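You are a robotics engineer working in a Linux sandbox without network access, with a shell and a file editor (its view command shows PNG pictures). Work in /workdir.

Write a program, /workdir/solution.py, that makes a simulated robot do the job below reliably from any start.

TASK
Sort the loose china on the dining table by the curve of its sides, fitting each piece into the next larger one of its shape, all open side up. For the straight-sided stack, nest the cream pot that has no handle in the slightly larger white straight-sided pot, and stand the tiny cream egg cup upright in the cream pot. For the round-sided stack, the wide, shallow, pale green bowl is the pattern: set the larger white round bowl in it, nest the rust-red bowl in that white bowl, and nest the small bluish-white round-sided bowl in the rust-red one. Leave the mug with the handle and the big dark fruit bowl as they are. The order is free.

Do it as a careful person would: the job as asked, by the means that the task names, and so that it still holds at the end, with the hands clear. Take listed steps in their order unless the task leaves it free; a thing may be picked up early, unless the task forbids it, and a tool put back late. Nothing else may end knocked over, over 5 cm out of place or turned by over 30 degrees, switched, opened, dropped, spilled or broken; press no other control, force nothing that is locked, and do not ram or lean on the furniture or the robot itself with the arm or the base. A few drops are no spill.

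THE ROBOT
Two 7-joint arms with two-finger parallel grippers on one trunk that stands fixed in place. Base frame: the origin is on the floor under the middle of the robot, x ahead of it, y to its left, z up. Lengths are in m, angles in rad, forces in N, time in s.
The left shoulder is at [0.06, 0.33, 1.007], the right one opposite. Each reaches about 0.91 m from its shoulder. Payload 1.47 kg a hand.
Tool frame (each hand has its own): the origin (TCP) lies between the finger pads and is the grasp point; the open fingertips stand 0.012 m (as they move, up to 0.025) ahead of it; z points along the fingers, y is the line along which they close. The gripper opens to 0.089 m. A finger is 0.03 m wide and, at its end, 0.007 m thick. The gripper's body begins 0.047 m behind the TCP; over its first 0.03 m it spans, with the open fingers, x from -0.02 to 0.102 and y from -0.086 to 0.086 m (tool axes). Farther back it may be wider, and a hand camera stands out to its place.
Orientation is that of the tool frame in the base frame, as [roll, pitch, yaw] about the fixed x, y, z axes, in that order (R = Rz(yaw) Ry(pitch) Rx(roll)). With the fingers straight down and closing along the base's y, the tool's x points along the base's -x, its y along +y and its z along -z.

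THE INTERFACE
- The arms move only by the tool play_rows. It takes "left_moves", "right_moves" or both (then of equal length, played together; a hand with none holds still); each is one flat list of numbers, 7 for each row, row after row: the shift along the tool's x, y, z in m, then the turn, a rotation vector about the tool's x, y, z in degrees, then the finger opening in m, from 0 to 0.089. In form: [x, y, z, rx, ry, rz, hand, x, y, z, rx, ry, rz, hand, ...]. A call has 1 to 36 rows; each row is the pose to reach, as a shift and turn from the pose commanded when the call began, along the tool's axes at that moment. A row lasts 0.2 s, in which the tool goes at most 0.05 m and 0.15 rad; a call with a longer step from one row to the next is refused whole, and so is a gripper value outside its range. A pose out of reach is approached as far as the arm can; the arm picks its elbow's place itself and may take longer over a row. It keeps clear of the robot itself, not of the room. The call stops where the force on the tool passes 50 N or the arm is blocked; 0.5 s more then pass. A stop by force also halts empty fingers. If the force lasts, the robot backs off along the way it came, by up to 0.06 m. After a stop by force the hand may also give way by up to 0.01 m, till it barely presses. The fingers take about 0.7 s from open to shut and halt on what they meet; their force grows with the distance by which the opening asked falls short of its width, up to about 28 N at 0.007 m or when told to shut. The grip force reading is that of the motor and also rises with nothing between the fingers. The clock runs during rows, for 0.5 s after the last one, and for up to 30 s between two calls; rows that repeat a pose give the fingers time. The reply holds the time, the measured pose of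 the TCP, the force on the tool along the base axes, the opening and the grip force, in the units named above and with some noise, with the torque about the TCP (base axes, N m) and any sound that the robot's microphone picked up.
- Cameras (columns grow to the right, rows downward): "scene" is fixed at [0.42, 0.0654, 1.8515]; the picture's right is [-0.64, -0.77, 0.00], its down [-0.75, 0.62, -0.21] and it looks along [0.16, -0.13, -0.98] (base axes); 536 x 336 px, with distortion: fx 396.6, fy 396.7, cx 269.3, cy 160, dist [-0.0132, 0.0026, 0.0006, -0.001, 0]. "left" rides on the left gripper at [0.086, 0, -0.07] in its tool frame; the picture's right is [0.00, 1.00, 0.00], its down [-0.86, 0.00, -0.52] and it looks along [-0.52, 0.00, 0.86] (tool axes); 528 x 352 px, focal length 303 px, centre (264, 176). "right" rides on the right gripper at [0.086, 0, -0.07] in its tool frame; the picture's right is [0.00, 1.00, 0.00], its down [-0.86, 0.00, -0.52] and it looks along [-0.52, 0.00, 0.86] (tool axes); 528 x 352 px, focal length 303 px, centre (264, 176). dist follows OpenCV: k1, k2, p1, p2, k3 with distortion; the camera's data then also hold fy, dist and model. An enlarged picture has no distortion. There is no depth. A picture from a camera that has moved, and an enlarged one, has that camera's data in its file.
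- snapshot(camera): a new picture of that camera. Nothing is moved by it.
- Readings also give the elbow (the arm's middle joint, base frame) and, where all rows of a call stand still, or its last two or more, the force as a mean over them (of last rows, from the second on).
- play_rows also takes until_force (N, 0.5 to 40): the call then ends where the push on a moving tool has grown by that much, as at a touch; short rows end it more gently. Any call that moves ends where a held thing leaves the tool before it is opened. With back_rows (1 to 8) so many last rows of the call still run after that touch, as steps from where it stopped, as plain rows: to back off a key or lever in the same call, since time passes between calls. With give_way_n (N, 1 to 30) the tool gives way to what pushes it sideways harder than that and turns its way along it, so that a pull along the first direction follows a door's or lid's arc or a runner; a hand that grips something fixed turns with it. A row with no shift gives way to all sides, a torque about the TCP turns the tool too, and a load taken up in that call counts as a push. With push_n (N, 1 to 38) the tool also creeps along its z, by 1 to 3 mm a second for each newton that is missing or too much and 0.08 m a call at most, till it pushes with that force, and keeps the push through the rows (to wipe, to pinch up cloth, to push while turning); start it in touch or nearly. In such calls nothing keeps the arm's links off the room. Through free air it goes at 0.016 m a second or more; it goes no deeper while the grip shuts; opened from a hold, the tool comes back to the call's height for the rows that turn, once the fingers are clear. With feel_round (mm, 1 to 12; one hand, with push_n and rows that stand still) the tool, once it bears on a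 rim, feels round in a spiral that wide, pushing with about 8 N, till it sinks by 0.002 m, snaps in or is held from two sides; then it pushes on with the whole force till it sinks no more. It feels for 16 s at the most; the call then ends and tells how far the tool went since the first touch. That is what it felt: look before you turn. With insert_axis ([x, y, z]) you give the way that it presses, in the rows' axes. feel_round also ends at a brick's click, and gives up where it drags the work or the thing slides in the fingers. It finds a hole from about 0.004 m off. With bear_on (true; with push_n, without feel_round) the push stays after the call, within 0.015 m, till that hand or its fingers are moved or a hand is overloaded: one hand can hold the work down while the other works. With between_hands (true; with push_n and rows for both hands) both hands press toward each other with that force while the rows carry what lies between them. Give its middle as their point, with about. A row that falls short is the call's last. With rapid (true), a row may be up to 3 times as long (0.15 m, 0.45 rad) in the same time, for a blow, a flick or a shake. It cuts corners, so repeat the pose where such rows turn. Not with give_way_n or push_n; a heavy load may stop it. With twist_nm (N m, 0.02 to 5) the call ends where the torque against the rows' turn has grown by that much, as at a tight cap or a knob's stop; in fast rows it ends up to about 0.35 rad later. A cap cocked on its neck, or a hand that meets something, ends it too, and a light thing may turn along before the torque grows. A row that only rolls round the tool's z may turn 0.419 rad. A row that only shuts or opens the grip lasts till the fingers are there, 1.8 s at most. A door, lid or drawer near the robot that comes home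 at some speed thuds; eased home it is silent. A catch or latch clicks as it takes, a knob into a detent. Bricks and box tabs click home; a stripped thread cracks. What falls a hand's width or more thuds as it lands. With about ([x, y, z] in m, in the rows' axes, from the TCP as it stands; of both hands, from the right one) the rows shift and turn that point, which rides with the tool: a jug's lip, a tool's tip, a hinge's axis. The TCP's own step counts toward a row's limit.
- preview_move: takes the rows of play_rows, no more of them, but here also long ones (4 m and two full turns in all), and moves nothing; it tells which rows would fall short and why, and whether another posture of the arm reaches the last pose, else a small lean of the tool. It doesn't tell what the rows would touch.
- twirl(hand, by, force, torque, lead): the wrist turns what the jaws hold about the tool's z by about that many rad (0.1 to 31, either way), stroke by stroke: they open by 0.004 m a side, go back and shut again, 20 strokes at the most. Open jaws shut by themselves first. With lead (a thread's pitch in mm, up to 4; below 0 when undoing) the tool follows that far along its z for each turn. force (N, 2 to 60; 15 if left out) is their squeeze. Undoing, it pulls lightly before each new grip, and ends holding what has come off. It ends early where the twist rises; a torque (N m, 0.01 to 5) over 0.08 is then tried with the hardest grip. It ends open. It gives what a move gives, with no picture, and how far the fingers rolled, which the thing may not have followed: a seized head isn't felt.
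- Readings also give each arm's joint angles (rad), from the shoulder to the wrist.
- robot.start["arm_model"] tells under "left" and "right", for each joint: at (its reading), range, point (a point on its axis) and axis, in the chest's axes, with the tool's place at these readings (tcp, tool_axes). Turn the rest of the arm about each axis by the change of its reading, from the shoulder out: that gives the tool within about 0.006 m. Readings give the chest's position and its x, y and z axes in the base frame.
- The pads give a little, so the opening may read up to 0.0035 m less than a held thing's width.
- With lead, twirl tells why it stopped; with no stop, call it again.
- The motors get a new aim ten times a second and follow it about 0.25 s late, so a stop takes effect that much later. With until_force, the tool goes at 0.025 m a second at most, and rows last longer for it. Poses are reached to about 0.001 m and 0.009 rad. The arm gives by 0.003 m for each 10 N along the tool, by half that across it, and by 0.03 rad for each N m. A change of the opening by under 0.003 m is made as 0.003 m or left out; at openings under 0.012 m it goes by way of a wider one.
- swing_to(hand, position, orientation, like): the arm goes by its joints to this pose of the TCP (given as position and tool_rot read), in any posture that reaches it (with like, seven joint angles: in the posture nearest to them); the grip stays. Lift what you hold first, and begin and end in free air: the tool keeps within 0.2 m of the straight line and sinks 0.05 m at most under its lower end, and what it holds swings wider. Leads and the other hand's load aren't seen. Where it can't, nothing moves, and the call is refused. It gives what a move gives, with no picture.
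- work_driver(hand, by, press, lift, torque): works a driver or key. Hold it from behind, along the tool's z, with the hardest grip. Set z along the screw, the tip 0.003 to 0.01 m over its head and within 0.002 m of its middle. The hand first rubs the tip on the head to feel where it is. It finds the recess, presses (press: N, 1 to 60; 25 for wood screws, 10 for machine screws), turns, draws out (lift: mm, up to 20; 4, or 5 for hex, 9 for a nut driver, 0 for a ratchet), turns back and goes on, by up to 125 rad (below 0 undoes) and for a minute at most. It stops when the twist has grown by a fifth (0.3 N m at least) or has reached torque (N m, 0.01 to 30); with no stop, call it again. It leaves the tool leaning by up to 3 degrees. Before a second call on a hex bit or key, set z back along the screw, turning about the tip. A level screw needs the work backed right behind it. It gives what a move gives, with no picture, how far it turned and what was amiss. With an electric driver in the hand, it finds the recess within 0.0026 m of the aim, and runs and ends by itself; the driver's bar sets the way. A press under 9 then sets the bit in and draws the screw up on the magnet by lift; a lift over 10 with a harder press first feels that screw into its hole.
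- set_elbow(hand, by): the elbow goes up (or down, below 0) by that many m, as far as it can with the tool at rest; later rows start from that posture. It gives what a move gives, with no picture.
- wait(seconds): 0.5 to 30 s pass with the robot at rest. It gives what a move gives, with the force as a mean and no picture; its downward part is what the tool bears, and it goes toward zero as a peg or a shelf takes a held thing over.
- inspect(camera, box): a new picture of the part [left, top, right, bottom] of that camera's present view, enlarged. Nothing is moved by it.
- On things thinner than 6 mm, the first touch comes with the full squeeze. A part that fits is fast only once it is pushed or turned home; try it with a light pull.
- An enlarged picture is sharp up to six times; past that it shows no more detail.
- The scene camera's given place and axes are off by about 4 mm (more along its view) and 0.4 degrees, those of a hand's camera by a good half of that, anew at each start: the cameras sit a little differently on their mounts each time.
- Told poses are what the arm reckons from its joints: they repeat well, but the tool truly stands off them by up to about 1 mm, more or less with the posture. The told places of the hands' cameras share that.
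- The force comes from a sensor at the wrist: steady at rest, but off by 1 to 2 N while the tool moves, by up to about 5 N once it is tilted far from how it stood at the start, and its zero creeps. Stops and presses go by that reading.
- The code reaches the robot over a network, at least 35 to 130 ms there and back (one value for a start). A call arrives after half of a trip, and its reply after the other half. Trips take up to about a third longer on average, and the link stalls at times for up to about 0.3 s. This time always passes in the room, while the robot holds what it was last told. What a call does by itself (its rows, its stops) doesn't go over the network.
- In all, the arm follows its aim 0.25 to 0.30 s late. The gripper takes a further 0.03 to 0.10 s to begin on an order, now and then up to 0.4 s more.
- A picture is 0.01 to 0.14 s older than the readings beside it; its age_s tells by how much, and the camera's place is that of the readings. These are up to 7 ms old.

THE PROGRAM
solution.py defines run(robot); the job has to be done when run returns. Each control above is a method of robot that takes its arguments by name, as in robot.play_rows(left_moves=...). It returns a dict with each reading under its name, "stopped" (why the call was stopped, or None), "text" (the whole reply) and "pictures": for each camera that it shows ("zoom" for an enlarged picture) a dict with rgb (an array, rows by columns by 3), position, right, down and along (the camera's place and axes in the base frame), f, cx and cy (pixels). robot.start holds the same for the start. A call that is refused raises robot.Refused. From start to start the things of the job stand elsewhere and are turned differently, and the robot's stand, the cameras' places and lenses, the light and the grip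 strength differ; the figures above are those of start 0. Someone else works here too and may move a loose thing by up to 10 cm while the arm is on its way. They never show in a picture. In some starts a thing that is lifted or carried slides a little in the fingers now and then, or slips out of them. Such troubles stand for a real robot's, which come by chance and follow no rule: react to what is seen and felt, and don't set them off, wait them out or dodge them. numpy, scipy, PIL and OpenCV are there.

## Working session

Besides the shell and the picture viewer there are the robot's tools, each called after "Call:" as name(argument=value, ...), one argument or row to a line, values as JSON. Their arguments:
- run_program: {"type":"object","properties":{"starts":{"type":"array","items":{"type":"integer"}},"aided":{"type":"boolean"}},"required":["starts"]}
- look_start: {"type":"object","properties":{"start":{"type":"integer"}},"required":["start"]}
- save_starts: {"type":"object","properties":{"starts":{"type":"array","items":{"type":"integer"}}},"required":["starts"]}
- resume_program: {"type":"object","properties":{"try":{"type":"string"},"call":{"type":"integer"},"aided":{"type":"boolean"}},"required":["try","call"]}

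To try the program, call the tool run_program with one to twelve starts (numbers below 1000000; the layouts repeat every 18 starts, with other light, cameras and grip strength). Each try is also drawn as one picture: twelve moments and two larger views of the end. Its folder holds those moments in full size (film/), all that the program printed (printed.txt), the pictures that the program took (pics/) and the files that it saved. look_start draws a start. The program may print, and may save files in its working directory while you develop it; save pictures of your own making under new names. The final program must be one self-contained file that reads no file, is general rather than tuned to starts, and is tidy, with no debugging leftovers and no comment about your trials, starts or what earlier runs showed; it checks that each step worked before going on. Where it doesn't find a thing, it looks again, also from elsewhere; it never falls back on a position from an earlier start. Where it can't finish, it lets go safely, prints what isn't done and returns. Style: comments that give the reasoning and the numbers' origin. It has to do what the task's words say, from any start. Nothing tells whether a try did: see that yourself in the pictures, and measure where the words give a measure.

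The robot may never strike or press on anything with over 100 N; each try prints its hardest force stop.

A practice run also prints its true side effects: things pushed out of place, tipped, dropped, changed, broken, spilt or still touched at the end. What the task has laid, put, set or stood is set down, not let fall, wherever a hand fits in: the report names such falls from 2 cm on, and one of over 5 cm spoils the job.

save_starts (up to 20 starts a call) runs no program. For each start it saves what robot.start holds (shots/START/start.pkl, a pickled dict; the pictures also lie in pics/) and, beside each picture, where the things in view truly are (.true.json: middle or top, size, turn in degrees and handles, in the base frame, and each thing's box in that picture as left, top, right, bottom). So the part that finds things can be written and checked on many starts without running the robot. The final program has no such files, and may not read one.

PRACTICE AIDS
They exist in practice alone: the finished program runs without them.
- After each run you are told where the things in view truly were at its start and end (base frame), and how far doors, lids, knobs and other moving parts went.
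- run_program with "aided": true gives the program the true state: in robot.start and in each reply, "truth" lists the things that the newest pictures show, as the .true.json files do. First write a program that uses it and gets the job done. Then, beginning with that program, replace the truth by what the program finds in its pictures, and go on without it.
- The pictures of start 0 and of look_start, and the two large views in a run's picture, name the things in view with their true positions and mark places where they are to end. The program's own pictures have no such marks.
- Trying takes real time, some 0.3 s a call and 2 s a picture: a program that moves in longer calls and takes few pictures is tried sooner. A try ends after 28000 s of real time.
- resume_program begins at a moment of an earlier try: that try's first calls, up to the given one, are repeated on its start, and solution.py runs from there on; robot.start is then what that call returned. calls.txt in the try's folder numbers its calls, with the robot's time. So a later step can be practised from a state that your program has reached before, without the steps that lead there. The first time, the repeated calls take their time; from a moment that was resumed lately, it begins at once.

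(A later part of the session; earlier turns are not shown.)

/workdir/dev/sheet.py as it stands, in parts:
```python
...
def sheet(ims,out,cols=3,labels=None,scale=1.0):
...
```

Call:
run_program(
  starts=[200,201,202,203,204,205,206,207,208,209,210,211],
)

```text
start 200: the program ran to its end; ended at 299 s after 204 calls; force stops 0; side effects: none; picture: runs/020_start200/film.png
truly, at the start (base frame, m): sugar pot middle [0.536, -0.037, 0.788], turned -85.0 degrees; sugar basin1 top [0.821, -0.138, 0.765], turned 3.0 degrees; egg cup middle [0.588, 0.055, 0.784], turned 166.0 degrees; counter sugar top [0.536, -0.037, 0.765], turned -85.0 degrees; cereal bowl middle [0.63, -0.23, 0.788], turned 90.0 degrees; pasta bowl4 top [0.81, 0.11, 0.767], turned 90.0 degrees; soup bowl middle [0.605, 0.188, 0.791], turned 100.0 degrees; cereal bowl4 top [0.63, -0.23, 0.767], turned 90.0 degrees; dessert dish middle [0.817, -0.265, 0.783], turned 2.0 degrees; soup bowl3 top [0.605, 0.188, 0.767], turned 100.0 degrees
truly, at the end (base frame, m): sugar pot middle [0.819, -0.132, 0.793], turned -179.0 degrees; sugar basin1 top [0.82, -0.137, 0.765], turned 3.0 degrees; egg cup middle [0.825, -0.134, 0.794], turned -154.0 degrees; counter sugar top [0.819, -0.132, 0.77], turned -179.0 degrees; cereal bowl middle [0.804, 0.113, 0.795], turned 130.0 degrees; pasta bowl4 top [0.81, 0.11, 0.767], turned 90.0 degrees; soup bowl middle [0.801, 0.114, 0.805], turned -153.0 degrees; cereal bowl4 top [0.804, 0.113, 0.774], turned 130.0 degrees; dessert dish middle [0.804, 0.118, 0.804], turned 47.0 degrees; soup bowl3 top [0.801, 0.114, 0.781], turned -153.0 degrees; napkin middle [0.679, -0.448, 0.761], its own corners [[0.818, -0.585, 0.761], [0.808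, -0.31, 0.762], [0.541, -0.311, 0.766], [0.541, -0.589, 0.761]], 99% lying open; napkin middle [0.697, 0.452, 0.761], its own corners [[0.867, 0.32, 0.762], [0.833, 0.6, 0.764], [0.547, 0.574, 0.761], [0.58, 0.296, 0.761]], 100% lying open
truly, parts that move: right dining table drawer slides from 0 (shut) to 605 (open) mm: 0 at the start, 0 to 0 on the way, 0 at the end
The right arm sets the cream pot in the white pot.
The right arm sets the egg cup in the cream pot.
The left arm sets the white bowl in the pale green bowl.
The left arm sets the rust-red bowl in the white bowl.
The right arm sets the small bluish-white bowl down for the other arm.
The left arm sets the small bluish-white bowl in the rust-red bowl.

start 201: the program ran to its end; ended at 352 s after 253 calls; force stops 0; side effects: none; picture: runs/020_start201/film.png
truly, at the start (base frame, m): sugar pot middle [0.552, -0.004, 0.788], turned 83.0 degrees; sugar basin1 top [0.816, -0.137, 0.765], turned 24.0 degrees; egg cup middle [0.644, 0.028, 0.784], turned 156.0 degrees; counter sugar top [0.552, -0.004, 0.765], turned 83.0 degrees; cereal bowl middle [0.63, -0.23, 0.788], turned 90.0 degrees; pasta bowl4 top [0.81, 0.11, 0.767], turned 90.0 degrees; soup bowl middle [0.61, 0.21, 0.791], turned 90.0 degrees; cereal bowl4 top [0.63, -0.23, 0.767], turned 90.0 degrees; dessert dish middle [0.817, -0.304, 0.783], turned -161.0 degrees; soup bowl3 top [0.61, 0.21, 0.767], turned 90.0 degrees
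truly, at the end (base frame, m): sugar pot middle [0.816, -0.141, 0.793], turned 7.0 degrees; sugar basin1 top [0.813, -0.14, 0.765], turned 25.0 degrees; egg cup middle [0.817, -0.138, 0.794], turned 110.0 degrees; counter sugar top [0.816, -0.141, 0.77], turned 7.0 degrees; cereal bowl middle [0.804, 0.113, 0.795], turned 127.0 degrees; pasta bowl4 top [0.81, 0.11, 0.767], turned 90.0 degrees; soup bowl middle [0.801, 0.115, 0.805], turned -28.0 degrees; cereal bowl4 top [0.804, 0.113, 0.774], turned 127.0 degrees; dessert dish middle [0.805, 0.113, 0.804], turned 115.0 degrees; soup bowl3 top [0.801, 0.115, 0.781], turned -28.0 degrees; napkin middle [0.679, -0.448, 0.761], its own corners [[0.818, -0.585, 0.761], [0.808, -0.31, 0.762], [0.541, -0.311, 0.766], [0.541, -0.589, 0.761]], 99% lying open; napkin middle [0.697, 0.452, 0.761], its own corners [[0.867, 0.32, 0.762], [0.833, 0.6, 0.764], [0.547, 0.574, 0.761], [0.58, 0.296, 0.761]], 100% lying open
truly, parts that move: left dining table drawer slides from 0 (shut) to 605 (open) mm: 0 at the start, 0 to 0 on the way, 0 at the end
The right arm sets the cream pot in the white pot.
The right arm sets the egg cup in the cream pot.
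The left arm sets the white bowl in the pale green bowl.
The left arm sets the rust-red bowl in the white bowl.
Setback: the rust-red bowl slides in the fingers.
The left arm sets the rust-red bowl in the white bowl.
The right arm sets the small bluish-white bowl down for the other arm.
The left arm sets the small bluish-white bowl in the rust-red bowl.
Setback: the fingers missed the small bluish-white bowl.
The left arm sets the small bluish-white bowl in the rust-red bowl.

start 202: the program ran to its end; ended at 333 s after 236 calls; force stops 0; side effects: none; picture: runs/020_start202/film.png
truly, at the start (base frame, m): sugar pot middle [0.587, 0.036, 0.788], turned -4.0 degrees; sugar basin1 top [0.738, 0.031, 0.765], turned -105.0 degrees; egg cup middle [0.612, 0.176, 0.784], turned 151.0 degrees; counter sugar top [0.587, 0.036, 0.765], turned -4.0 degrees; cereal bowl middle [0.572, -0.111, 0.788], turned -4.0 degrees; pasta bowl4 top [0.81, 0.21, 0.767], turned 90.0 degrees; soup bowl middle [0.578, 0.312, 0.791], turned 99.0 degrees; cereal bowl4 top [0.572, -0.111, 0.767], turned -4.0 degrees; dessert dish middle [0.851, -0.243, 0.783], turned 9.0 degrees; soup bowl3 top [0.578, 0.312, 0.767], turned 99.0 degrees; napkin middle [0.679, -0.348, 0.761], its own corners [[0.818, -0.485, 0.761], [0.808, -0.21, 0.762], [0.541, -0.211, 0.766], [0.541, -0.489, 0.761]], 99% lying open
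truly, at the end (base frame, m): sugar pot middle [0.733, 0.028, 0.793], turned -92.0 degrees; sugar basin1 top [0.737, 0.031, 0.765], turned -104.0 degrees; egg cup middle [0.738, 0.028, 0.794], turned 92.0 degrees; counter sugar top [0.733, 0.028, 0.77], turned -92.0 degrees; cereal bowl middle [0.802, 0.211, 0.795], turned 117.0 degrees; pasta bowl4 top [0.81, 0.21, 0.767], turned 90.0 degrees; soup bowl middle [0.801, 0.212, 0.805], turned 33.0 degrees; cereal bowl4 top [0.802, 0.211, 0.774], turned 117.0 degrees; dessert dish middle [0.805, 0.209, 0.804], turned 33.0 degrees; soup bowl3 top [0.801, 0.212, 0.781], turned 33.0 degrees; napkin middle [0.697, 0.553, 0.761], its own corners [[0.867, 0.42, 0.762], [0.833, 0.7, 0.764], [0.547, 0.675, 0.761], [0.58, 0.396, 0.761]], 100% lying open
truly, parts that move: right dining table drawer slides from 0 (shut) to 605 (open) mm: 0 at the start, 0 to 0 on the way, 0 at the end
The left arm sets the cream pot in the white pot.
The left arm sets the egg cup in the cream pot.
The left arm sets the white bowl in the pale green bowl.
The left arm sets the rust-red bowl in the white bowl.
The right arm sets the small bluish-white bowl down for the other arm.
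The left arm sets the small bluish-white bowl in the rust-red bowl.
Setback: the small bluish-white bowl slides in the fingers.
The left arm sets the small bluish-white bowl in the rust-red bowl.

start 203: the program ran to its end; ended at 305 s after 208 calls; force stops 0; side effects: none; picture: runs/020_start203/film.png
truly, at the start (base frame, m): sugar pot middle [0.604, -0.084, 0.788], turned 19.0 degrees; sugar basin1 top [0.743, -0.072, 0.765], turned -167.0 degrees; egg cup middle [0.59, 0.035, 0.784], turned -152.0 degrees; counter sugar top [0.604, -0.084, 0.765], turned 19.0 degrees; cereal bowl middle [0.607, -0.228, 0.788], turned -176.0 degrees; pasta bowl4 top [0.81, 0.11, 0.767], turned 90.0 degrees; soup bowl middle [0.562, 0.186, 0.791], turned 176.0 degrees; cereal bowl4 top [0.607, -0.228, 0.767], turned -176.0 degrees; dessert dish middle [0.799, -0.217, 0.783], turned 160.0 degrees; soup bowl3 top [0.562, 0.186, 0.767], turned 176.0 degrees; sugar basin middle [0.743, -0.072, 0.79], turned -167.0 degrees; pasta bowl middle [0.81, 0.11, 0.783], turned 90.0 degrees
truly, at the end (base frame, m): sugar pot middle [0.742, -0.075, 0.793], turned 109.0 degrees; sugar basin1 top [0.743, -0.072, 0.765], turned -167.0 degrees; egg cup middle [0.742, -0.07, 0.794], turned 179.0 degrees; counter sugar top [0.742, -0.075, 0.77], turned 109.0 degrees; cereal bowl middle [0.801, 0.11, 0.795], turned -127.0 degrees; pasta bowl4 top [0.81, 0.11, 0.767], turned 90.0 degrees; soup bowl middle [0.799, 0.11, 0.805], turned -94.0 degrees; cereal bowl4 top [0.801, 0.11, 0.774], turned -127.0 degrees; dessert dish middle [0.801, 0.112, 0.804], turned -179.0 degrees; soup bowl3 top [0.799, 0.11, 0.781], turned -94.0 degrees; napkin middle [0.679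, -0.448, 0.761], its own corners [[0.818, -0.585, 0.761], [0.808, -0.31, 0.762], [0.541, -0.311, 0.766], [0.541, -0.589, 0.761]], 99% lying open; napkin middle [0.697, 0.453, 0.761], its own corners [[0.867, 0.32, 0.762], [0.833, 0.6, 0.764], [0.547, 0.575, 0.761], [0.58, 0.296, 0.761]], 100% lying open
truly, parts that move: right dining table drawer slides from 0 (shut) to 605 (open) mm: 0 at the start, 0 to 0 on the way, 0 at the end
The right arm sets the cream pot in the white pot.
The right arm sets the egg cup in the cream pot.
The left arm sets the white bowl in the pale green bowl.
The left arm sets the rust-red bowl in the white bowl.
The right arm sets the small bluish-white bowl down for the other arm.
The left arm sets the small bluish-white bowl in the rust-red bowl.

start 204: the program ran to its end; ended at 324 s after 227 calls; force stops 0; side effects: none; picture: runs/020_start204/film.png
truly, at the start (base frame, m): sugar pot middle [0.575, -0.054, 0.788], turned 111.0 degrees; sugar basin1 top [0.748, -0.071, 0.765], turned -3.0 degrees; egg cup middle [0.54, 0.054, 0.784], turned 163.0 degrees; counter sugar top [0.575, -0.054, 0.765], turned 111.0 degrees; cereal bowl middle [0.569, -0.207, 0.788], turned -175.0 degrees; pasta bowl4 top [0.81, 0.11, 0.767], turned 90.0 degrees; soup bowl middle [0.596, 0.203, 0.791], turned 165.0 degrees; cereal bowl4 top [0.569, -0.207, 0.767], turned -175.0 degrees; dessert dish middle [0.827, -0.325, 0.784], turned -135.0 degrees; soup bowl3 top [0.596, 0.203, 0.767], turned 165.0 degrees; sugar basin middle [0.748, -0.071, 0.79], turned -3.0 degrees
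truly, at the end (base frame, m): sugar pot middle [0.743, -0.07, 0.793], turned 25.0 degrees; sugar basin1 top [0.748, -0.07, 0.765], turned -3.0 degrees; egg cup middle [0.746, -0.073, 0.794], turned -160.0 degrees; counter sugar top [0.743, -0.07, 0.77], turned 25.0 degrees; cereal bowl middle [0.803, 0.115, 0.795], turned -115.0 degrees; pasta bowl4 top [0.81, 0.11, 0.767], turned 90.0 degrees; soup bowl middle [0.801, 0.116, 0.805], turned 53.0 degrees; cereal bowl4 top [0.803, 0.115, 0.774], turned -115.0 degrees; dessert dish middle [0.803, 0.114, 0.804], turned -116.0 degrees; soup bowl3 top [0.801, 0.116, 0.781], turned 53.0 degrees; napkin middle [0.679, -0.448, 0.761], its own corners [[0.818, -0.585, 0.761], [0.808, -0.31, 0.762], [0.541, -0.311, 0.766], [0.541, -0.589, 0.761]], 99% lying open; napkin middle [0.697, 0.453, 0.761], its own corners [[0.867, 0.32, 0.762], [0.833, 0.6, 0.764], [0.547, 0.575, 0.761], [0.58, 0.296, 0.761]], 100% lying open
truly, parts that move: right dining table drawer slides from 0 (shut) to 605 (open) mm: 0 at the start, 0 to 0 on the way, 0 at the end
The right arm sets the cream pot in the white pot.
The right arm sets the egg cup in the cream pot.
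Setback: the egg cup is not where it was.
The right arm sets the egg cup in the cream pot.
The left arm sets the white bowl in the pale green bowl.
The left arm sets the rust-red bowl in the white bowl.
The right arm sets the small bluish-white bowl down for the other arm.
The left arm sets the small bluish-white bowl in the rust-red bowl.

start 205: the program ran to its end; ended at 279 s after 204 calls; force stops 0; side effects: none; picture: runs/020_start205/film.png
truly, at the start (base frame, m): sugar pot middle [0.536, -0.048, 0.788], turned 92.0 degrees; sugar basin1 top [0.806, -0.127, 0.765], turned 26.0 degrees; egg cup middle [0.674, -0.084, 0.784], turned -73.0 degrees; counter sugar top [0.536, -0.048, 0.765], turned 92.0 degrees; cereal bowl middle [0.63, -0.23, 0.788], turned 90.0 degrees; pasta bowl4 top [0.81, 0.11, 0.767], turned 90.0 degrees; soup bowl middle [0.61, 0.21, 0.791], turned 90.0 degrees; cereal bowl4 top [0.63, -0.23, 0.767], turned 90.0 degrees; dessert dish middle [0.793, -0.297, 0.784], turned -80.0 degrees; soup bowl3 top [0.61, 0.21, 0.767], turned 90.0 degrees
truly, at the end (base frame, m): sugar pot middle [0.802, -0.127, 0.793], turned 3.0 degrees; sugar basin1 top [0.803, -0.131, 0.765], turned 26.0 degrees; egg cup middle [0.805, -0.129, 0.794], turned -41.0 degrees; counter sugar top [0.802, -0.127, 0.77], turned 3.0 degrees; cereal bowl middle [0.802, 0.112, 0.795], turned 109.0 degrees; pasta bowl4 top [0.81, 0.11, 0.767], turned 90.0 degrees; soup bowl middle [0.801, 0.113, 0.805], turned -3.0 degrees; cereal bowl4 top [0.802, 0.112, 0.774], turned 109.0 degrees; dessert dish middle [0.806, 0.111, 0.804], turned 47.0 degrees; soup bowl3 top [0.801, 0.113, 0.781], turned -3.0 degrees; napkin middle [0.679,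 -0.448, 0.761], its own corners [[0.818, -0.585, 0.761], [0.808, -0.31, 0.762], [0.541, -0.311, 0.766], [0.541, -0.589, 0.761]], 99% lying open; napkin middle [0.697, 0.452, 0.761], its own corners [[0.867, 0.32, 0.762], [0.833, 0.6, 0.764], [0.547, 0.574, 0.761], [0.58, 0.296, 0.761]], 100% lying open
truly, parts that move: right dining table drawer slides from 0 (shut) to 605 (open) mm: 0 at the start, 0 to 0 on the way, 0 at the end; left dining table drawer slides from 0 (shut) to 605 (open) mm: 0 at the start, 0 to 0 on the way, 0 at the end
The right arm sets the cream pot in the white pot.
The right arm sets the egg cup in the cream pot.
The left arm sets the white bowl in the pale green bowl.
The left arm sets the rust-red bowl in the white bowl.
The right arm sets the small bluish-white bowl down for the other arm.
The left arm sets the small bluish-white bowl in the rust-red bowl.

start 206: the program ran to its end; ended at 262 s after 178 calls; force stops 0; side effects: none; picture: runs/020_start206/film.png
truly, at the start (base frame, m): sugar pot middle [0.645, -0.161, 0.788], turned -2.0 degrees; sugar basin1 top [0.825, -0.181, 0.765], turned -108.0 degrees; egg cup middle [0.596, -0.081, 0.784], turned 0.0 degrees; counter sugar top [0.645, -0.161, 0.765], turned -2.0 degrees; cereal bowl middle [0.63, -0.33, 0.788], turned 90.0 degrees; pasta bowl4 top [0.81, 0.01, 0.767], turned 90.0 degrees; soup bowl middle [0.573, 0.069, 0.791], turned -124.0 degrees; cereal bowl4 top [0.63, -0.33, 0.767], turned 90.0 degrees; dessert dish middle [0.801, -0.379, 0.783], turned 180.0 degrees; soup bowl3 top [0.573, 0.069, 0.767], turned -124.0 degrees; napkin middle [0.679, -0.548, 0.761], its own corners [[0.818, -0.685, 0.761], [0.808, -0.41, 0.762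], [0.541, -0.411, 0.766], [0.541, -0.689, 0.761]], 99% lying open
truly, at the end (base frame, m): sugar pot middle [0.823, -0.183, 0.793], turned 43.0 degrees; sugar basin1 top [0.823, -0.179, 0.765], turned -108.0 degrees; egg cup middle [0.825, -0.18, 0.794], turned -73.0 degrees; counter sugar top [0.823, -0.183, 0.77], turned 43.0 degrees; cereal bowl middle [0.802, 0.01, 0.795], turned -158.0 degrees; pasta bowl4 top [0.81, 0.01, 0.767], turned 90.0 degrees; soup bowl middle [0.801, 0.01, 0.805], turned -22.0 degrees; cereal bowl4 top [0.802, 0.01, 0.774], turned -158.0 degrees; dessert dish middle [0.8, 0.01, 0.804], turned -119.0 degrees; soup bowl3 top [0.801, 0.01, 0.781], turned -22.0 degrees; napkin middle [0.679, -0.548, 0.761], its own corners [[0.818, -0.685, 0.761], [0.808, -0.41, 0.762], [0.541, -0.411, 0.766], [0.541, -0.689, 0.761]], 99% lying open
truly, parts that move: right dining table drawer slides from 0 (shut) to 605 (open) mm: 0 at the start, 0 to 0 on the way, 0 at the end; left dining table drawer slides from 0 (shut) to 605 (open) mm: 0 at the start, 0 to 0 on the way, 0 at the end
The right arm sets the cream pot in the white pot.
The right arm sets the egg cup in the cream pot.
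The right arm sets the white bowl in the pale green bowl.
The left arm sets the rust-red bowl in the white bowl.
The right arm sets the small bluish-white bowl in the rust-red bowl.

start 207: the program ran to its end; ended at 320 s after 226 calls; force stops 0; side effects: none; picture: runs/020_start207/film.png
truly, at the start (base frame, m): sugar pot middle [0.592, -0.082, 0.788], turned -116.0 degrees; sugar basin1 top [0.744, -0.079, 0.765], turned -92.0 degrees; egg cup middle [0.525, 0.019, 0.784], turned 10.0 degrees; counter sugar top [0.592, -0.082, 0.765], turned -116.0 degrees; cereal bowl middle [0.63, -0.23, 0.788], turned 90.0 degrees; pasta bowl4 top [0.81, 0.11, 0.767], turned 90.0 degrees; soup bowl middle [0.566, 0.189, 0.791], turned 2.0 degrees; cereal bowl4 top [0.63, -0.23, 0.767], turned 90.0 degrees; dessert dish middle [0.817, -0.255, 0.783], turned -37.0 degrees; soup bowl3 top [0.566, 0.189, 0.767], turned 2.0 degrees
truly, at the end (base frame, m): sugar pot middle [0.739, -0.076, 0.793], turned 157.0 degrees; sugar basin1 top [0.739, -0.081, 0.765], turned -94.0 degrees; egg cup middle [0.742, -0.078, 0.794], turned 31.0 degrees; counter sugar top [0.739, -0.076, 0.77], turned 157.0 degrees; cereal bowl middle [0.804, 0.11, 0.795], turned 108.0 degrees; pasta bowl4 top [0.81, 0.11, 0.767], turned 90.0 degrees; soup bowl middle [0.802, 0.111, 0.805], turned -129.0 degrees; cereal bowl4 top [0.804, 0.11, 0.774], turned 108.0 degrees; dessert dish middle [0.805, 0.108, 0.804], turned -5.0 degrees; soup bowl3 top [0.802, 0.111, 0.781], turned -129.0 degrees; napkin middle [0.679, -0.448, 0.761], its own corners [[0.818, -0.585, 0.761], [0.808, -0.31, 0.762], [0.541, -0.311, 0.766], [0.541, -0.589, 0.761]], 99% lying open; napkin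 middle [0.697, 0.453, 0.761], its own corners [[0.867, 0.32, 0.762], [0.833, 0.6, 0.764], [0.547, 0.575, 0.761], [0.58, 0.296, 0.761]], 100% lying open
truly, parts that move: right dining table drawer slides from 0 (shut) to 605 (open) mm: 0 at the start, 0 to 0 on the way, 0 at the end
The right arm sets the cream pot in the white pot.
The right arm sets the egg cup in the cream pot.
Setback: the egg cup is not where it was.
The right arm sets the egg cup in the cream pot.
The left arm sets the white bowl in the pale green bowl.
The left arm sets the rust-red bowl in the white bowl.
The right arm sets the small bluish-white bowl down for the other arm.
The left arm sets the small bluish-white bowl in the rust-red bowl.

start 208: the program ran to its end; ended at 297 s after 206 calls; force stops 0; side effects: none; picture: runs/020_start208/film.png
truly, at the start (base frame, m): sugar pot middle [0.578, -0.012, 0.788], turned -23.0 degrees; sugar basin1 top [0.812, -0.059, 0.765], turned 45.0 degrees; egg cup middle [0.576, 0.123, 0.784], turned 180.0 degrees; counter sugar top [0.578, -0.012, 0.765], turned -23.0 degrees; cereal bowl middle [0.555, -0.18, 0.788], turned 90.0 degrees; pasta bowl4 top [0.81, 0.16, 0.767], turned 90.0 degrees; soup bowl middle [0.596, 0.24, 0.791], turned 94.0 degrees; cereal bowl4 top [0.555, -0.18, 0.767], turned 90.0 degrees; dessert dish middle [0.795, -0.21, 0.783], turned 16.0 degrees; soup bowl3 top [0.596, 0.24, 0.767], turned 94.0 degrees
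truly, at the end (base frame, m): sugar pot middle [0.805, -0.056, 0.793], turned -114.0 degrees; egg cup middle [0.81, -0.06, 0.794], turned 105.0 degrees; cereal bowl middle [0.804, 0.161, 0.795], turned 144.0 degrees; pasta bowl4 top [0.81, 0.16, 0.767], turned 90.0 degrees; soup bowl middle [0.802, 0.162, 0.805], turned 160.0 degrees; cereal bowl4 top [0.804, 0.161, 0.774], turned 144.0 degrees; dessert dish middle [0.808, 0.161, 0.804], turned -67.0 degrees; soup bowl3 top [0.802, 0.162, 0.781], turned 160.0 degrees; napkin middle [0.697, 0.502, 0.761], its own corners [[0.867, 0.37, 0.762], [0.833, 0.65, 0.764], [0.547, 0.624, 0.761], [0.58, 0.346, 0.761]], 100% lying open; napkin middle [0.679, -0.398, 0.761], its own corners [[0.818, -0.535, 0.761], [0.808, -0.26, 0.762], [0.541, -0.261, 0.766], [0.541, -0.539, 0.761]], 99% lying open
truly, parts that move: right dining table drawer slides from 0 (shut) to 605 (open) mm: 0 at the start, 0 to 0 on the way, 0 at the end
The right arm sets the cream pot in the white pot.
The right arm sets the egg cup in the cream pot.
The left arm sets the white bowl in the pale green bowl.
The left arm sets the rust-red bowl in the white bowl.
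The right arm sets the small bluish-white bowl down for the other arm.
The left arm sets the small bluish-white bowl in the rust-red bowl.

start 209: the program ran to its end; ended at 293 s after 206 calls; force stops 0; side effects: none; picture: runs/020_start209/film.png
truly, at the start (base frame, m): sugar pot middle [0.647, 0.037, 0.788], turned -173.0 degrees; sugar basin1 top [0.781, -0.007, 0.765], turned -155.0 degrees; egg cup middle [0.542, 0.145, 0.784], turned 148.0 degrees; counter sugar top [0.647, 0.037, 0.765], turned -173.0 degrees; cereal bowl middle [0.63, -0.13, 0.788], turned 90.0 degrees; pasta bowl4 top [0.81, 0.21, 0.767], turned 90.0 degrees; soup bowl middle [0.61, 0.31, 0.791], turned 90.0 degrees; cereal bowl4 top [0.63, -0.13, 0.767], turned 90.0 degrees; dessert dish middle [0.79, -0.14, 0.783], turned 88.0 degrees; soup bowl3 top [0.61, 0.31, 0.767], turned 90.0 degrees; napkin middle [0.679, -0.348, 0.761], its own corners [[0.818, -0.485, 0.761], [0.808, -0.21, 0.762], [0.541, -0.211, 0.766], [0.541, -0.489, 0.761]], 99% lying open
truly, at the end (base frame, m): sugar pot middle [0.78, -0.014, 0.793], turned -118.0 degrees; egg cup middle [0.782, -0.01, 0.794], turned 159.0 degrees; counter sugar top [0.78, -0.014, 0.77], turned -118.0 degrees; cereal bowl middle [0.8, 0.217, 0.795], turned 119.0 degrees; pasta bowl4 top [0.81, 0.21, 0.767], turned 90.0 degrees; soup bowl middle [0.799, 0.216, 0.805], turned 120.0 degrees; cereal bowl4 top [0.8, 0.217, 0.774], turned 119.0 degrees; dessert dish middle [0.795, 0.219, 0.804], turned 103.0 degrees; soup bowl3 top [0.799, 0.216, 0.781], turned 120.0 degrees; napkin middle [0.697, 0.553, 0.761], its own corners [[0.867, 0.42, 0.762], [0.833, 0.7, 0.764], [0.547, 0.675, 0.761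], [0.58, 0.396, 0.761]], 100% lying open
truly, parts that move: right dining table drawer slides from 0 (shut) to 605 (open) mm: 0 at the start, 0 to 0 on the way, 0 at the end
The right arm sets the cream pot in the white pot.
The right arm sets the egg cup in the cream pot.
The left arm sets the white bowl in the pale green bowl.
The left arm sets the rust-red bowl in the white bowl.
The right arm sets the small bluish-white bowl down for the other arm.
The left arm sets the small bluish-white bowl in the rust-red bowl.

start 210: the program ran to its end; ended at 329 s after 210 calls; force stops 0; side effects: none; picture: runs/020_start210/film.png
truly, at the start (base frame, m): sugar pot middle [0.611, -0.113, 0.788], turned 107.0 degrees; sugar basin1 top [0.794, -0.13, 0.765], turned -2.0 degrees; egg cup middle [0.706, -0.024, 0.784], turned 139.0 degrees; counter sugar top [0.611, -0.113, 0.765], turned 107.0 degrees; cereal bowl middle [0.68, -0.28, 0.788], turned 90.0 degrees; pasta bowl4 top [0.86, 0.06, 0.767], turned 90.0 degrees; soup bowl middle [0.617, 0.106, 0.791], turned -168.0 degrees; cereal bowl4 top [0.68, -0.28, 0.767], turned 90.0 degrees; dessert dish middle [0.886, -0.345, 0.783], turned -97.0 degrees; soup bowl3 top [0.617, 0.106, 0.767], turned -168.0 degrees
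truly, at the end (base frame, m): sugar pot middle [0.788, -0.128, 0.793], turned 61.0 degrees; sugar basin1 top [0.789, -0.132, 0.765], turned -2.0 degrees; egg cup middle [0.794, -0.129, 0.794], turned 151.0 degrees; counter sugar top [0.788, -0.128, 0.77], turned 61.0 degrees; cereal bowl middle [0.854, 0.05, 0.795], turned 121.0 degrees; pasta bowl4 top [0.86, 0.06, 0.767], turned 90.0 degrees; soup bowl middle [0.856, 0.05, 0.805], turned 119.0 degrees; cereal bowl4 top [0.854, 0.05, 0.774], turned 121.0 degrees; dessert dish middle [0.858, 0.051, 0.804], turned -52.0 degrees; soup bowl3 top [0.856, 0.05, 0.781], turned 119.0 degrees; napkin middle [0.729, -0.498, 0.761], its own corners [[0.868, -0.635, 0.761], [0.858, -0.36, 0.762], [0.591, -0.361, 0.766], [0.591, -0.639, 0.761]], 99% lying open
truly, parts that move: right dining table drawer slides from 0 (shut) to 605 (open) mm: 0 at the start, 0 to 0 on the way, 0 at the end; left dining table drawer slides from 0 (shut) to 605 (open) mm: 0 at the start, 0 to 0 on the way, 0 at the end
The right arm sets the cream pot in the white pot.
The right arm sets the egg cup in the cream pot.
The left arm sets the white bowl in the pale green bowl.
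The left arm sets the rust-red bowl in the white bowl.
The right arm sets the small bluish-white bowl in the rust-red bowl.
Setback: the right arm falls short of its aim.
The right arm sets the small bluish-white bowl in the rust-red bowl.

start 211: the program ran to its end; ended at 305 s after 206 calls; force stops 0; side effects: none; picture: runs/020_start211/film.png
truly, at the start (base frame, m): sugar pot middle [0.55, -0.083, 0.788], turned 53.0 degrees; sugar basin1 top [0.775, -0.169, 0.765], turned 179.0 degrees; egg cup middle [0.554, 0.044, 0.784], turned -6.0 degrees; counter sugar top [0.55, -0.083, 0.765], turned 53.0 degrees; cereal bowl middle [0.63, -0.23, 0.788], turned 90.0 degrees; pasta bowl4 top [0.81, 0.11, 0.767], turned 90.0 degrees; soup bowl middle [0.581, 0.207, 0.791], turned -173.0 degrees; cereal bowl4 top [0.63, -0.23, 0.767], turned 90.0 degrees; dessert dish middle [0.837, -0.315, 0.783], turned -50.0 degrees; soup bowl3 top [0.581, 0.207, 0.767], turned -173.0 degrees
truly, at the end (base frame, m): sugar pot middle [0.772, -0.173, 0.793], turned -178.0 degrees; sugar basin1 top [0.775, -0.169, 0.765], turned 179.0 degrees; egg cup middle [0.774, -0.17, 0.794], turned -67.0 degrees; counter sugar top [0.772, -0.173, 0.77], turned -178.0 degrees; cereal bowl middle [0.802, 0.112, 0.795], turned 129.0 degrees; pasta bowl4 top [0.81, 0.11, 0.767], turned 90.0 degrees; soup bowl middle [0.799, 0.113, 0.805], turned 51.0 degrees; cereal bowl4 top [0.802, 0.112, 0.774], turned 129.0 degrees; dessert dish middle [0.803, 0.115, 0.804], turned 2.0 degrees; soup bowl3 top [0.799, 0.113, 0.781], turned 51.0 degrees; napkin middle [0.679, -0.448, 0.761], its own corners [[0.818, -0.585, 0.761], [0.808, -0.31, 0.762], [0.541, -0.311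, 0.766], [0.541, -0.589, 0.761]], 99% lying open; napkin middle [0.697, 0.453, 0.761], its own corners [[0.867, 0.32, 0.762], [0.833, 0.6, 0.764], [0.547, 0.575, 0.761], [0.58, 0.296, 0.761]], 100% lying open
truly, parts that move: right dining table drawer slides from 0 (shut) to 605 (open) mm: 0 at the start, 0 to 0 on the way, 0 at the end
The right arm sets the cream pot in the white pot.
The right arm sets the egg cup in the cream pot.
The left arm sets the white bowl in the pale green bowl.
The left arm sets the rust-red bowl in the white bowl.
The right arm sets the small bluish-white bowl down for the other arm.
The left arm sets the small bluish-white bowl in the rust-red bowl.
```

View /workdir/runs/020_start210/film.png

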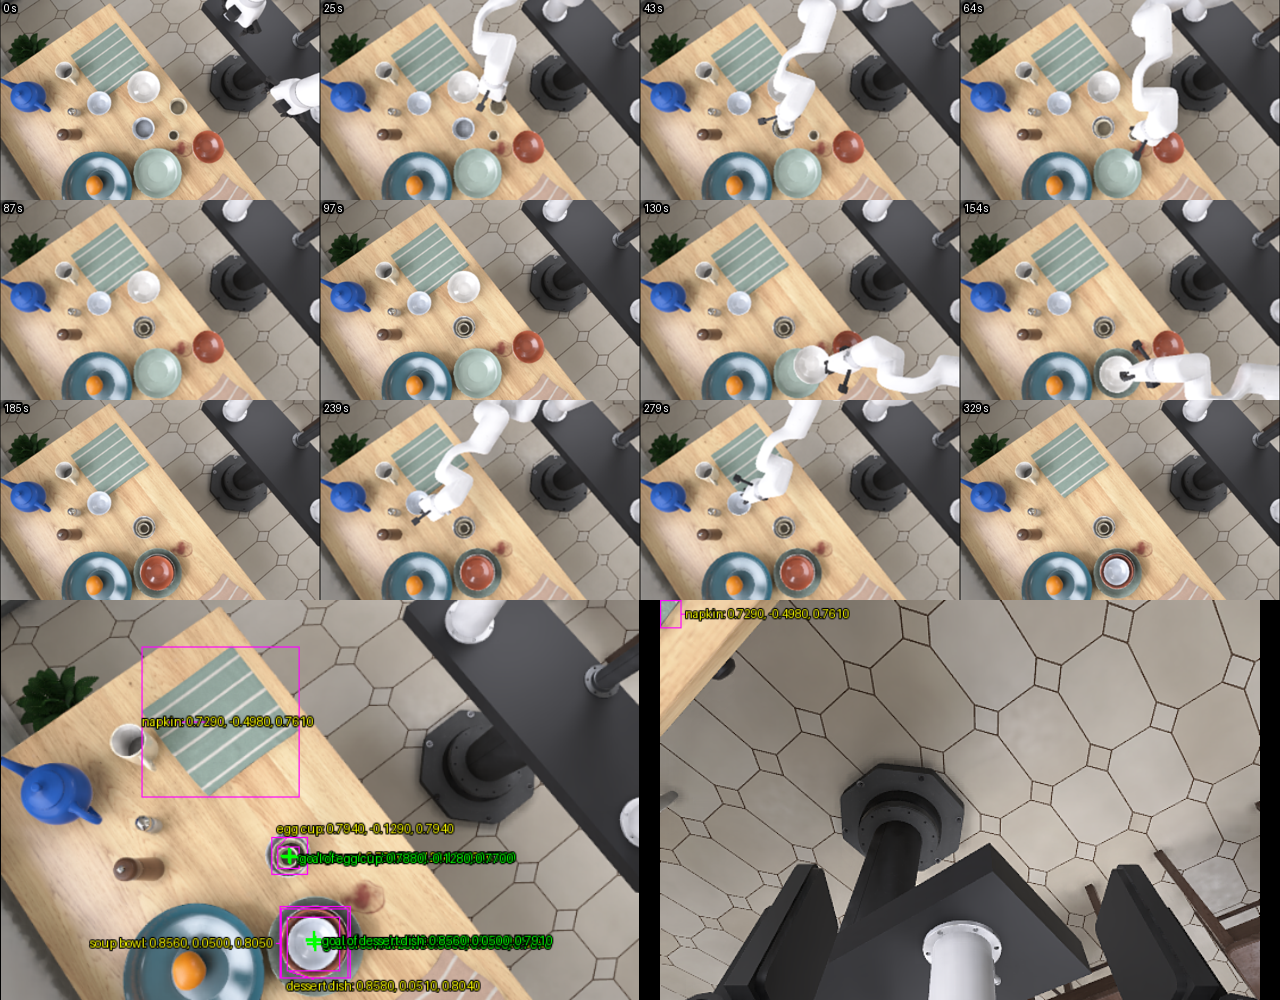

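```bash
cd /workdir; cp solution.py /tmp/solution_020.py; ls runs/020_start201/pics | tail -40 | tr '\n' ' '; sed -n '195,240p' runs/020_start201/calls.txt | tr '\n' ';'
```

```text
231_left.json 231_left.png 234_left.json 234_left.png 236_left.json 236_left.png 244_scene.json 244_scene.png 245_zoom.json 245_zoom.png 246_zoom.json 246_zoom.png 249_right.json 249_right.png 253_left.json 253_left.png 257_left.json 257_left.png 259_left.json 259_left.png 264_left.json 264_left.png 266_left.json 266_left.png 273_scene.json 273_scene.png 274_zoom.json 274_zoom.png 275_zoom.json 275_zoom.png 278_left.json 278_left.png 280_scene.json 280_scene.png 281_zoom.json 281_zoom.png 282_zoom.json 282_zoom.png 285_right.json 285_right.png 195 264.0 s preview_move;196 268.9 s play_rows;197 269.0 s snapshot;198 273.0 s swing_to;199 273.0 s preview_move;200 277.7 s play_rows;201 277.8 s snapshot;202 278.6 s preview_move;203 281.6 s play_rows;204 281.6 s snapshot;205 282.7 s play_rows;206 282.8 s snapshot;207 283.8 s play_rows;208 285.6 s play_rows;209 286.8 s play_rows;210 287.9 s play_rows;211 290.1 s play_rows;212 293.2 s swing_to;213 293.2 s snapshot;214 293.8 s inspect;215 294.0 s inspect;216 294.2 s preview_move;217 297.9 s play_rows;218 297.9 s snapshot;219 300.9 s swing_to;220 300.9 s preview_move;221 305.2 s play_rows;222 305.3 s snapshot;223 306.3 s preview_move;224 310.1 s play_rows;225 310.1 s snapshot;226 311.2 s play_rows;227 311.3 s snapshot;228 312.2 s play_rows;229 314.0 s play_rows;230 315.1 s play_rows;231 316.1 s play_rows;232 316.2 s snapshot;233 321.5 s play_rows;234 321.5 s snapshot;235 323.4 s play_rows;236 328.0 s play_rows;237 329.0 s play_rows;238 331.1 s play_rows;239 334.1 s swing_to;240 334.1 s snapshot;
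```

```bash
cd /workdir; ls runs/020_start201/pics/*.png | tail -32 | xargs -n1 basename | tr '\n' ' '; cat dev/sheet.py; cat runs/020_start201/pics/231_left.json | head -30 | tr -d '\n ' 
```

```text
190_zoom.png 193_right.png 198_left.png 202_right.png 205_right.png 210_right.png 212_right.png 220_scene.png 221_zoom.png 222_zoom.png 223_zoom.png 226_right.png 231_left.png 234_left.png 236_left.png 244_scene.png 245_zoom.png 246_zoom.png 249_right.png 253_left.png 257_left.png 259_left.png 264_left.png 266_left.png 273_scene.png 274_zoom.png 275_zoom.png 278_left.png 280_scene.png 281_zoom.png 282_zoom.png 285_right.png import sys,cv2,numpy as np,pickle
def sheet(ims,out,cols=3,labels=None,scale=1.0):
    ims=[cv2.resize(i,None,fx=scale,fy=scale,interpolation=cv2.INTER_AREA if scale<1 else cv2.INTER_CUBIC) if scale!=1 else i.copy() for i in ims]
    H=max(i.shape[0] for i in ims);W=max(i.shape[1] for i in ims)
    rows=(len(ims)+cols-1)//cols; S=np.zeros((H*rows,W*cols,3),np.uint8)
    for k,i in enumerate(ims):
        i=np.ascontiguousarray(i)
        if labels: cv2.putText(i,str(labels[k]),(4,16),0,0.55,(0,0,0),3); cv2.putText(i,str(labels[k]),(4,16),0,0.55,(0,255,255),1)
        S[k//cols*H:k//cols*H+i.shape[0],k%cols*W:k%cols*W+i.shape[1]]=i
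    cv2.imwrite(out,S)
if __name__=='__main__':
    L=pickle.load(open(sys.argv[1],'rb'))
    if len(sys.argv)>2: L=[L[i] for i in eval(sys.argv[2])]
    sheet([l[2]['rgb'][:,:,::-1] for l in L],'/workdir/dev/sheet.png',int(sys.argv[3]) if len(sys.argv)>3 else 3,[f'{l[0]} {l[1]}' for l in L],float(sys.argv[4]) if len(sys.argv)>4 else 1)
{"position":[0.7432,0.0622,1.0528],"right":[-0.7839,-0.5096,-0.3546],"down":[-0.585,0.7977,0.147],"along":[0.2078,0.3227,-0.9234],"f":303.3,"cx":264.0,"cy":176.0,"age_s":0.1}
```

```bash
cd /workdir/dev; python3 - <<'E'
from sheet import *
N=['220_scene','234_left','236_left','244_scene','249_right','259_left']
sheet([cv2.imread(f'/workdir/runs/020_start201/pics/{n}.png') for n in N],'sheet.png',3,N,0.8)
E
```

```text
(no output)
```

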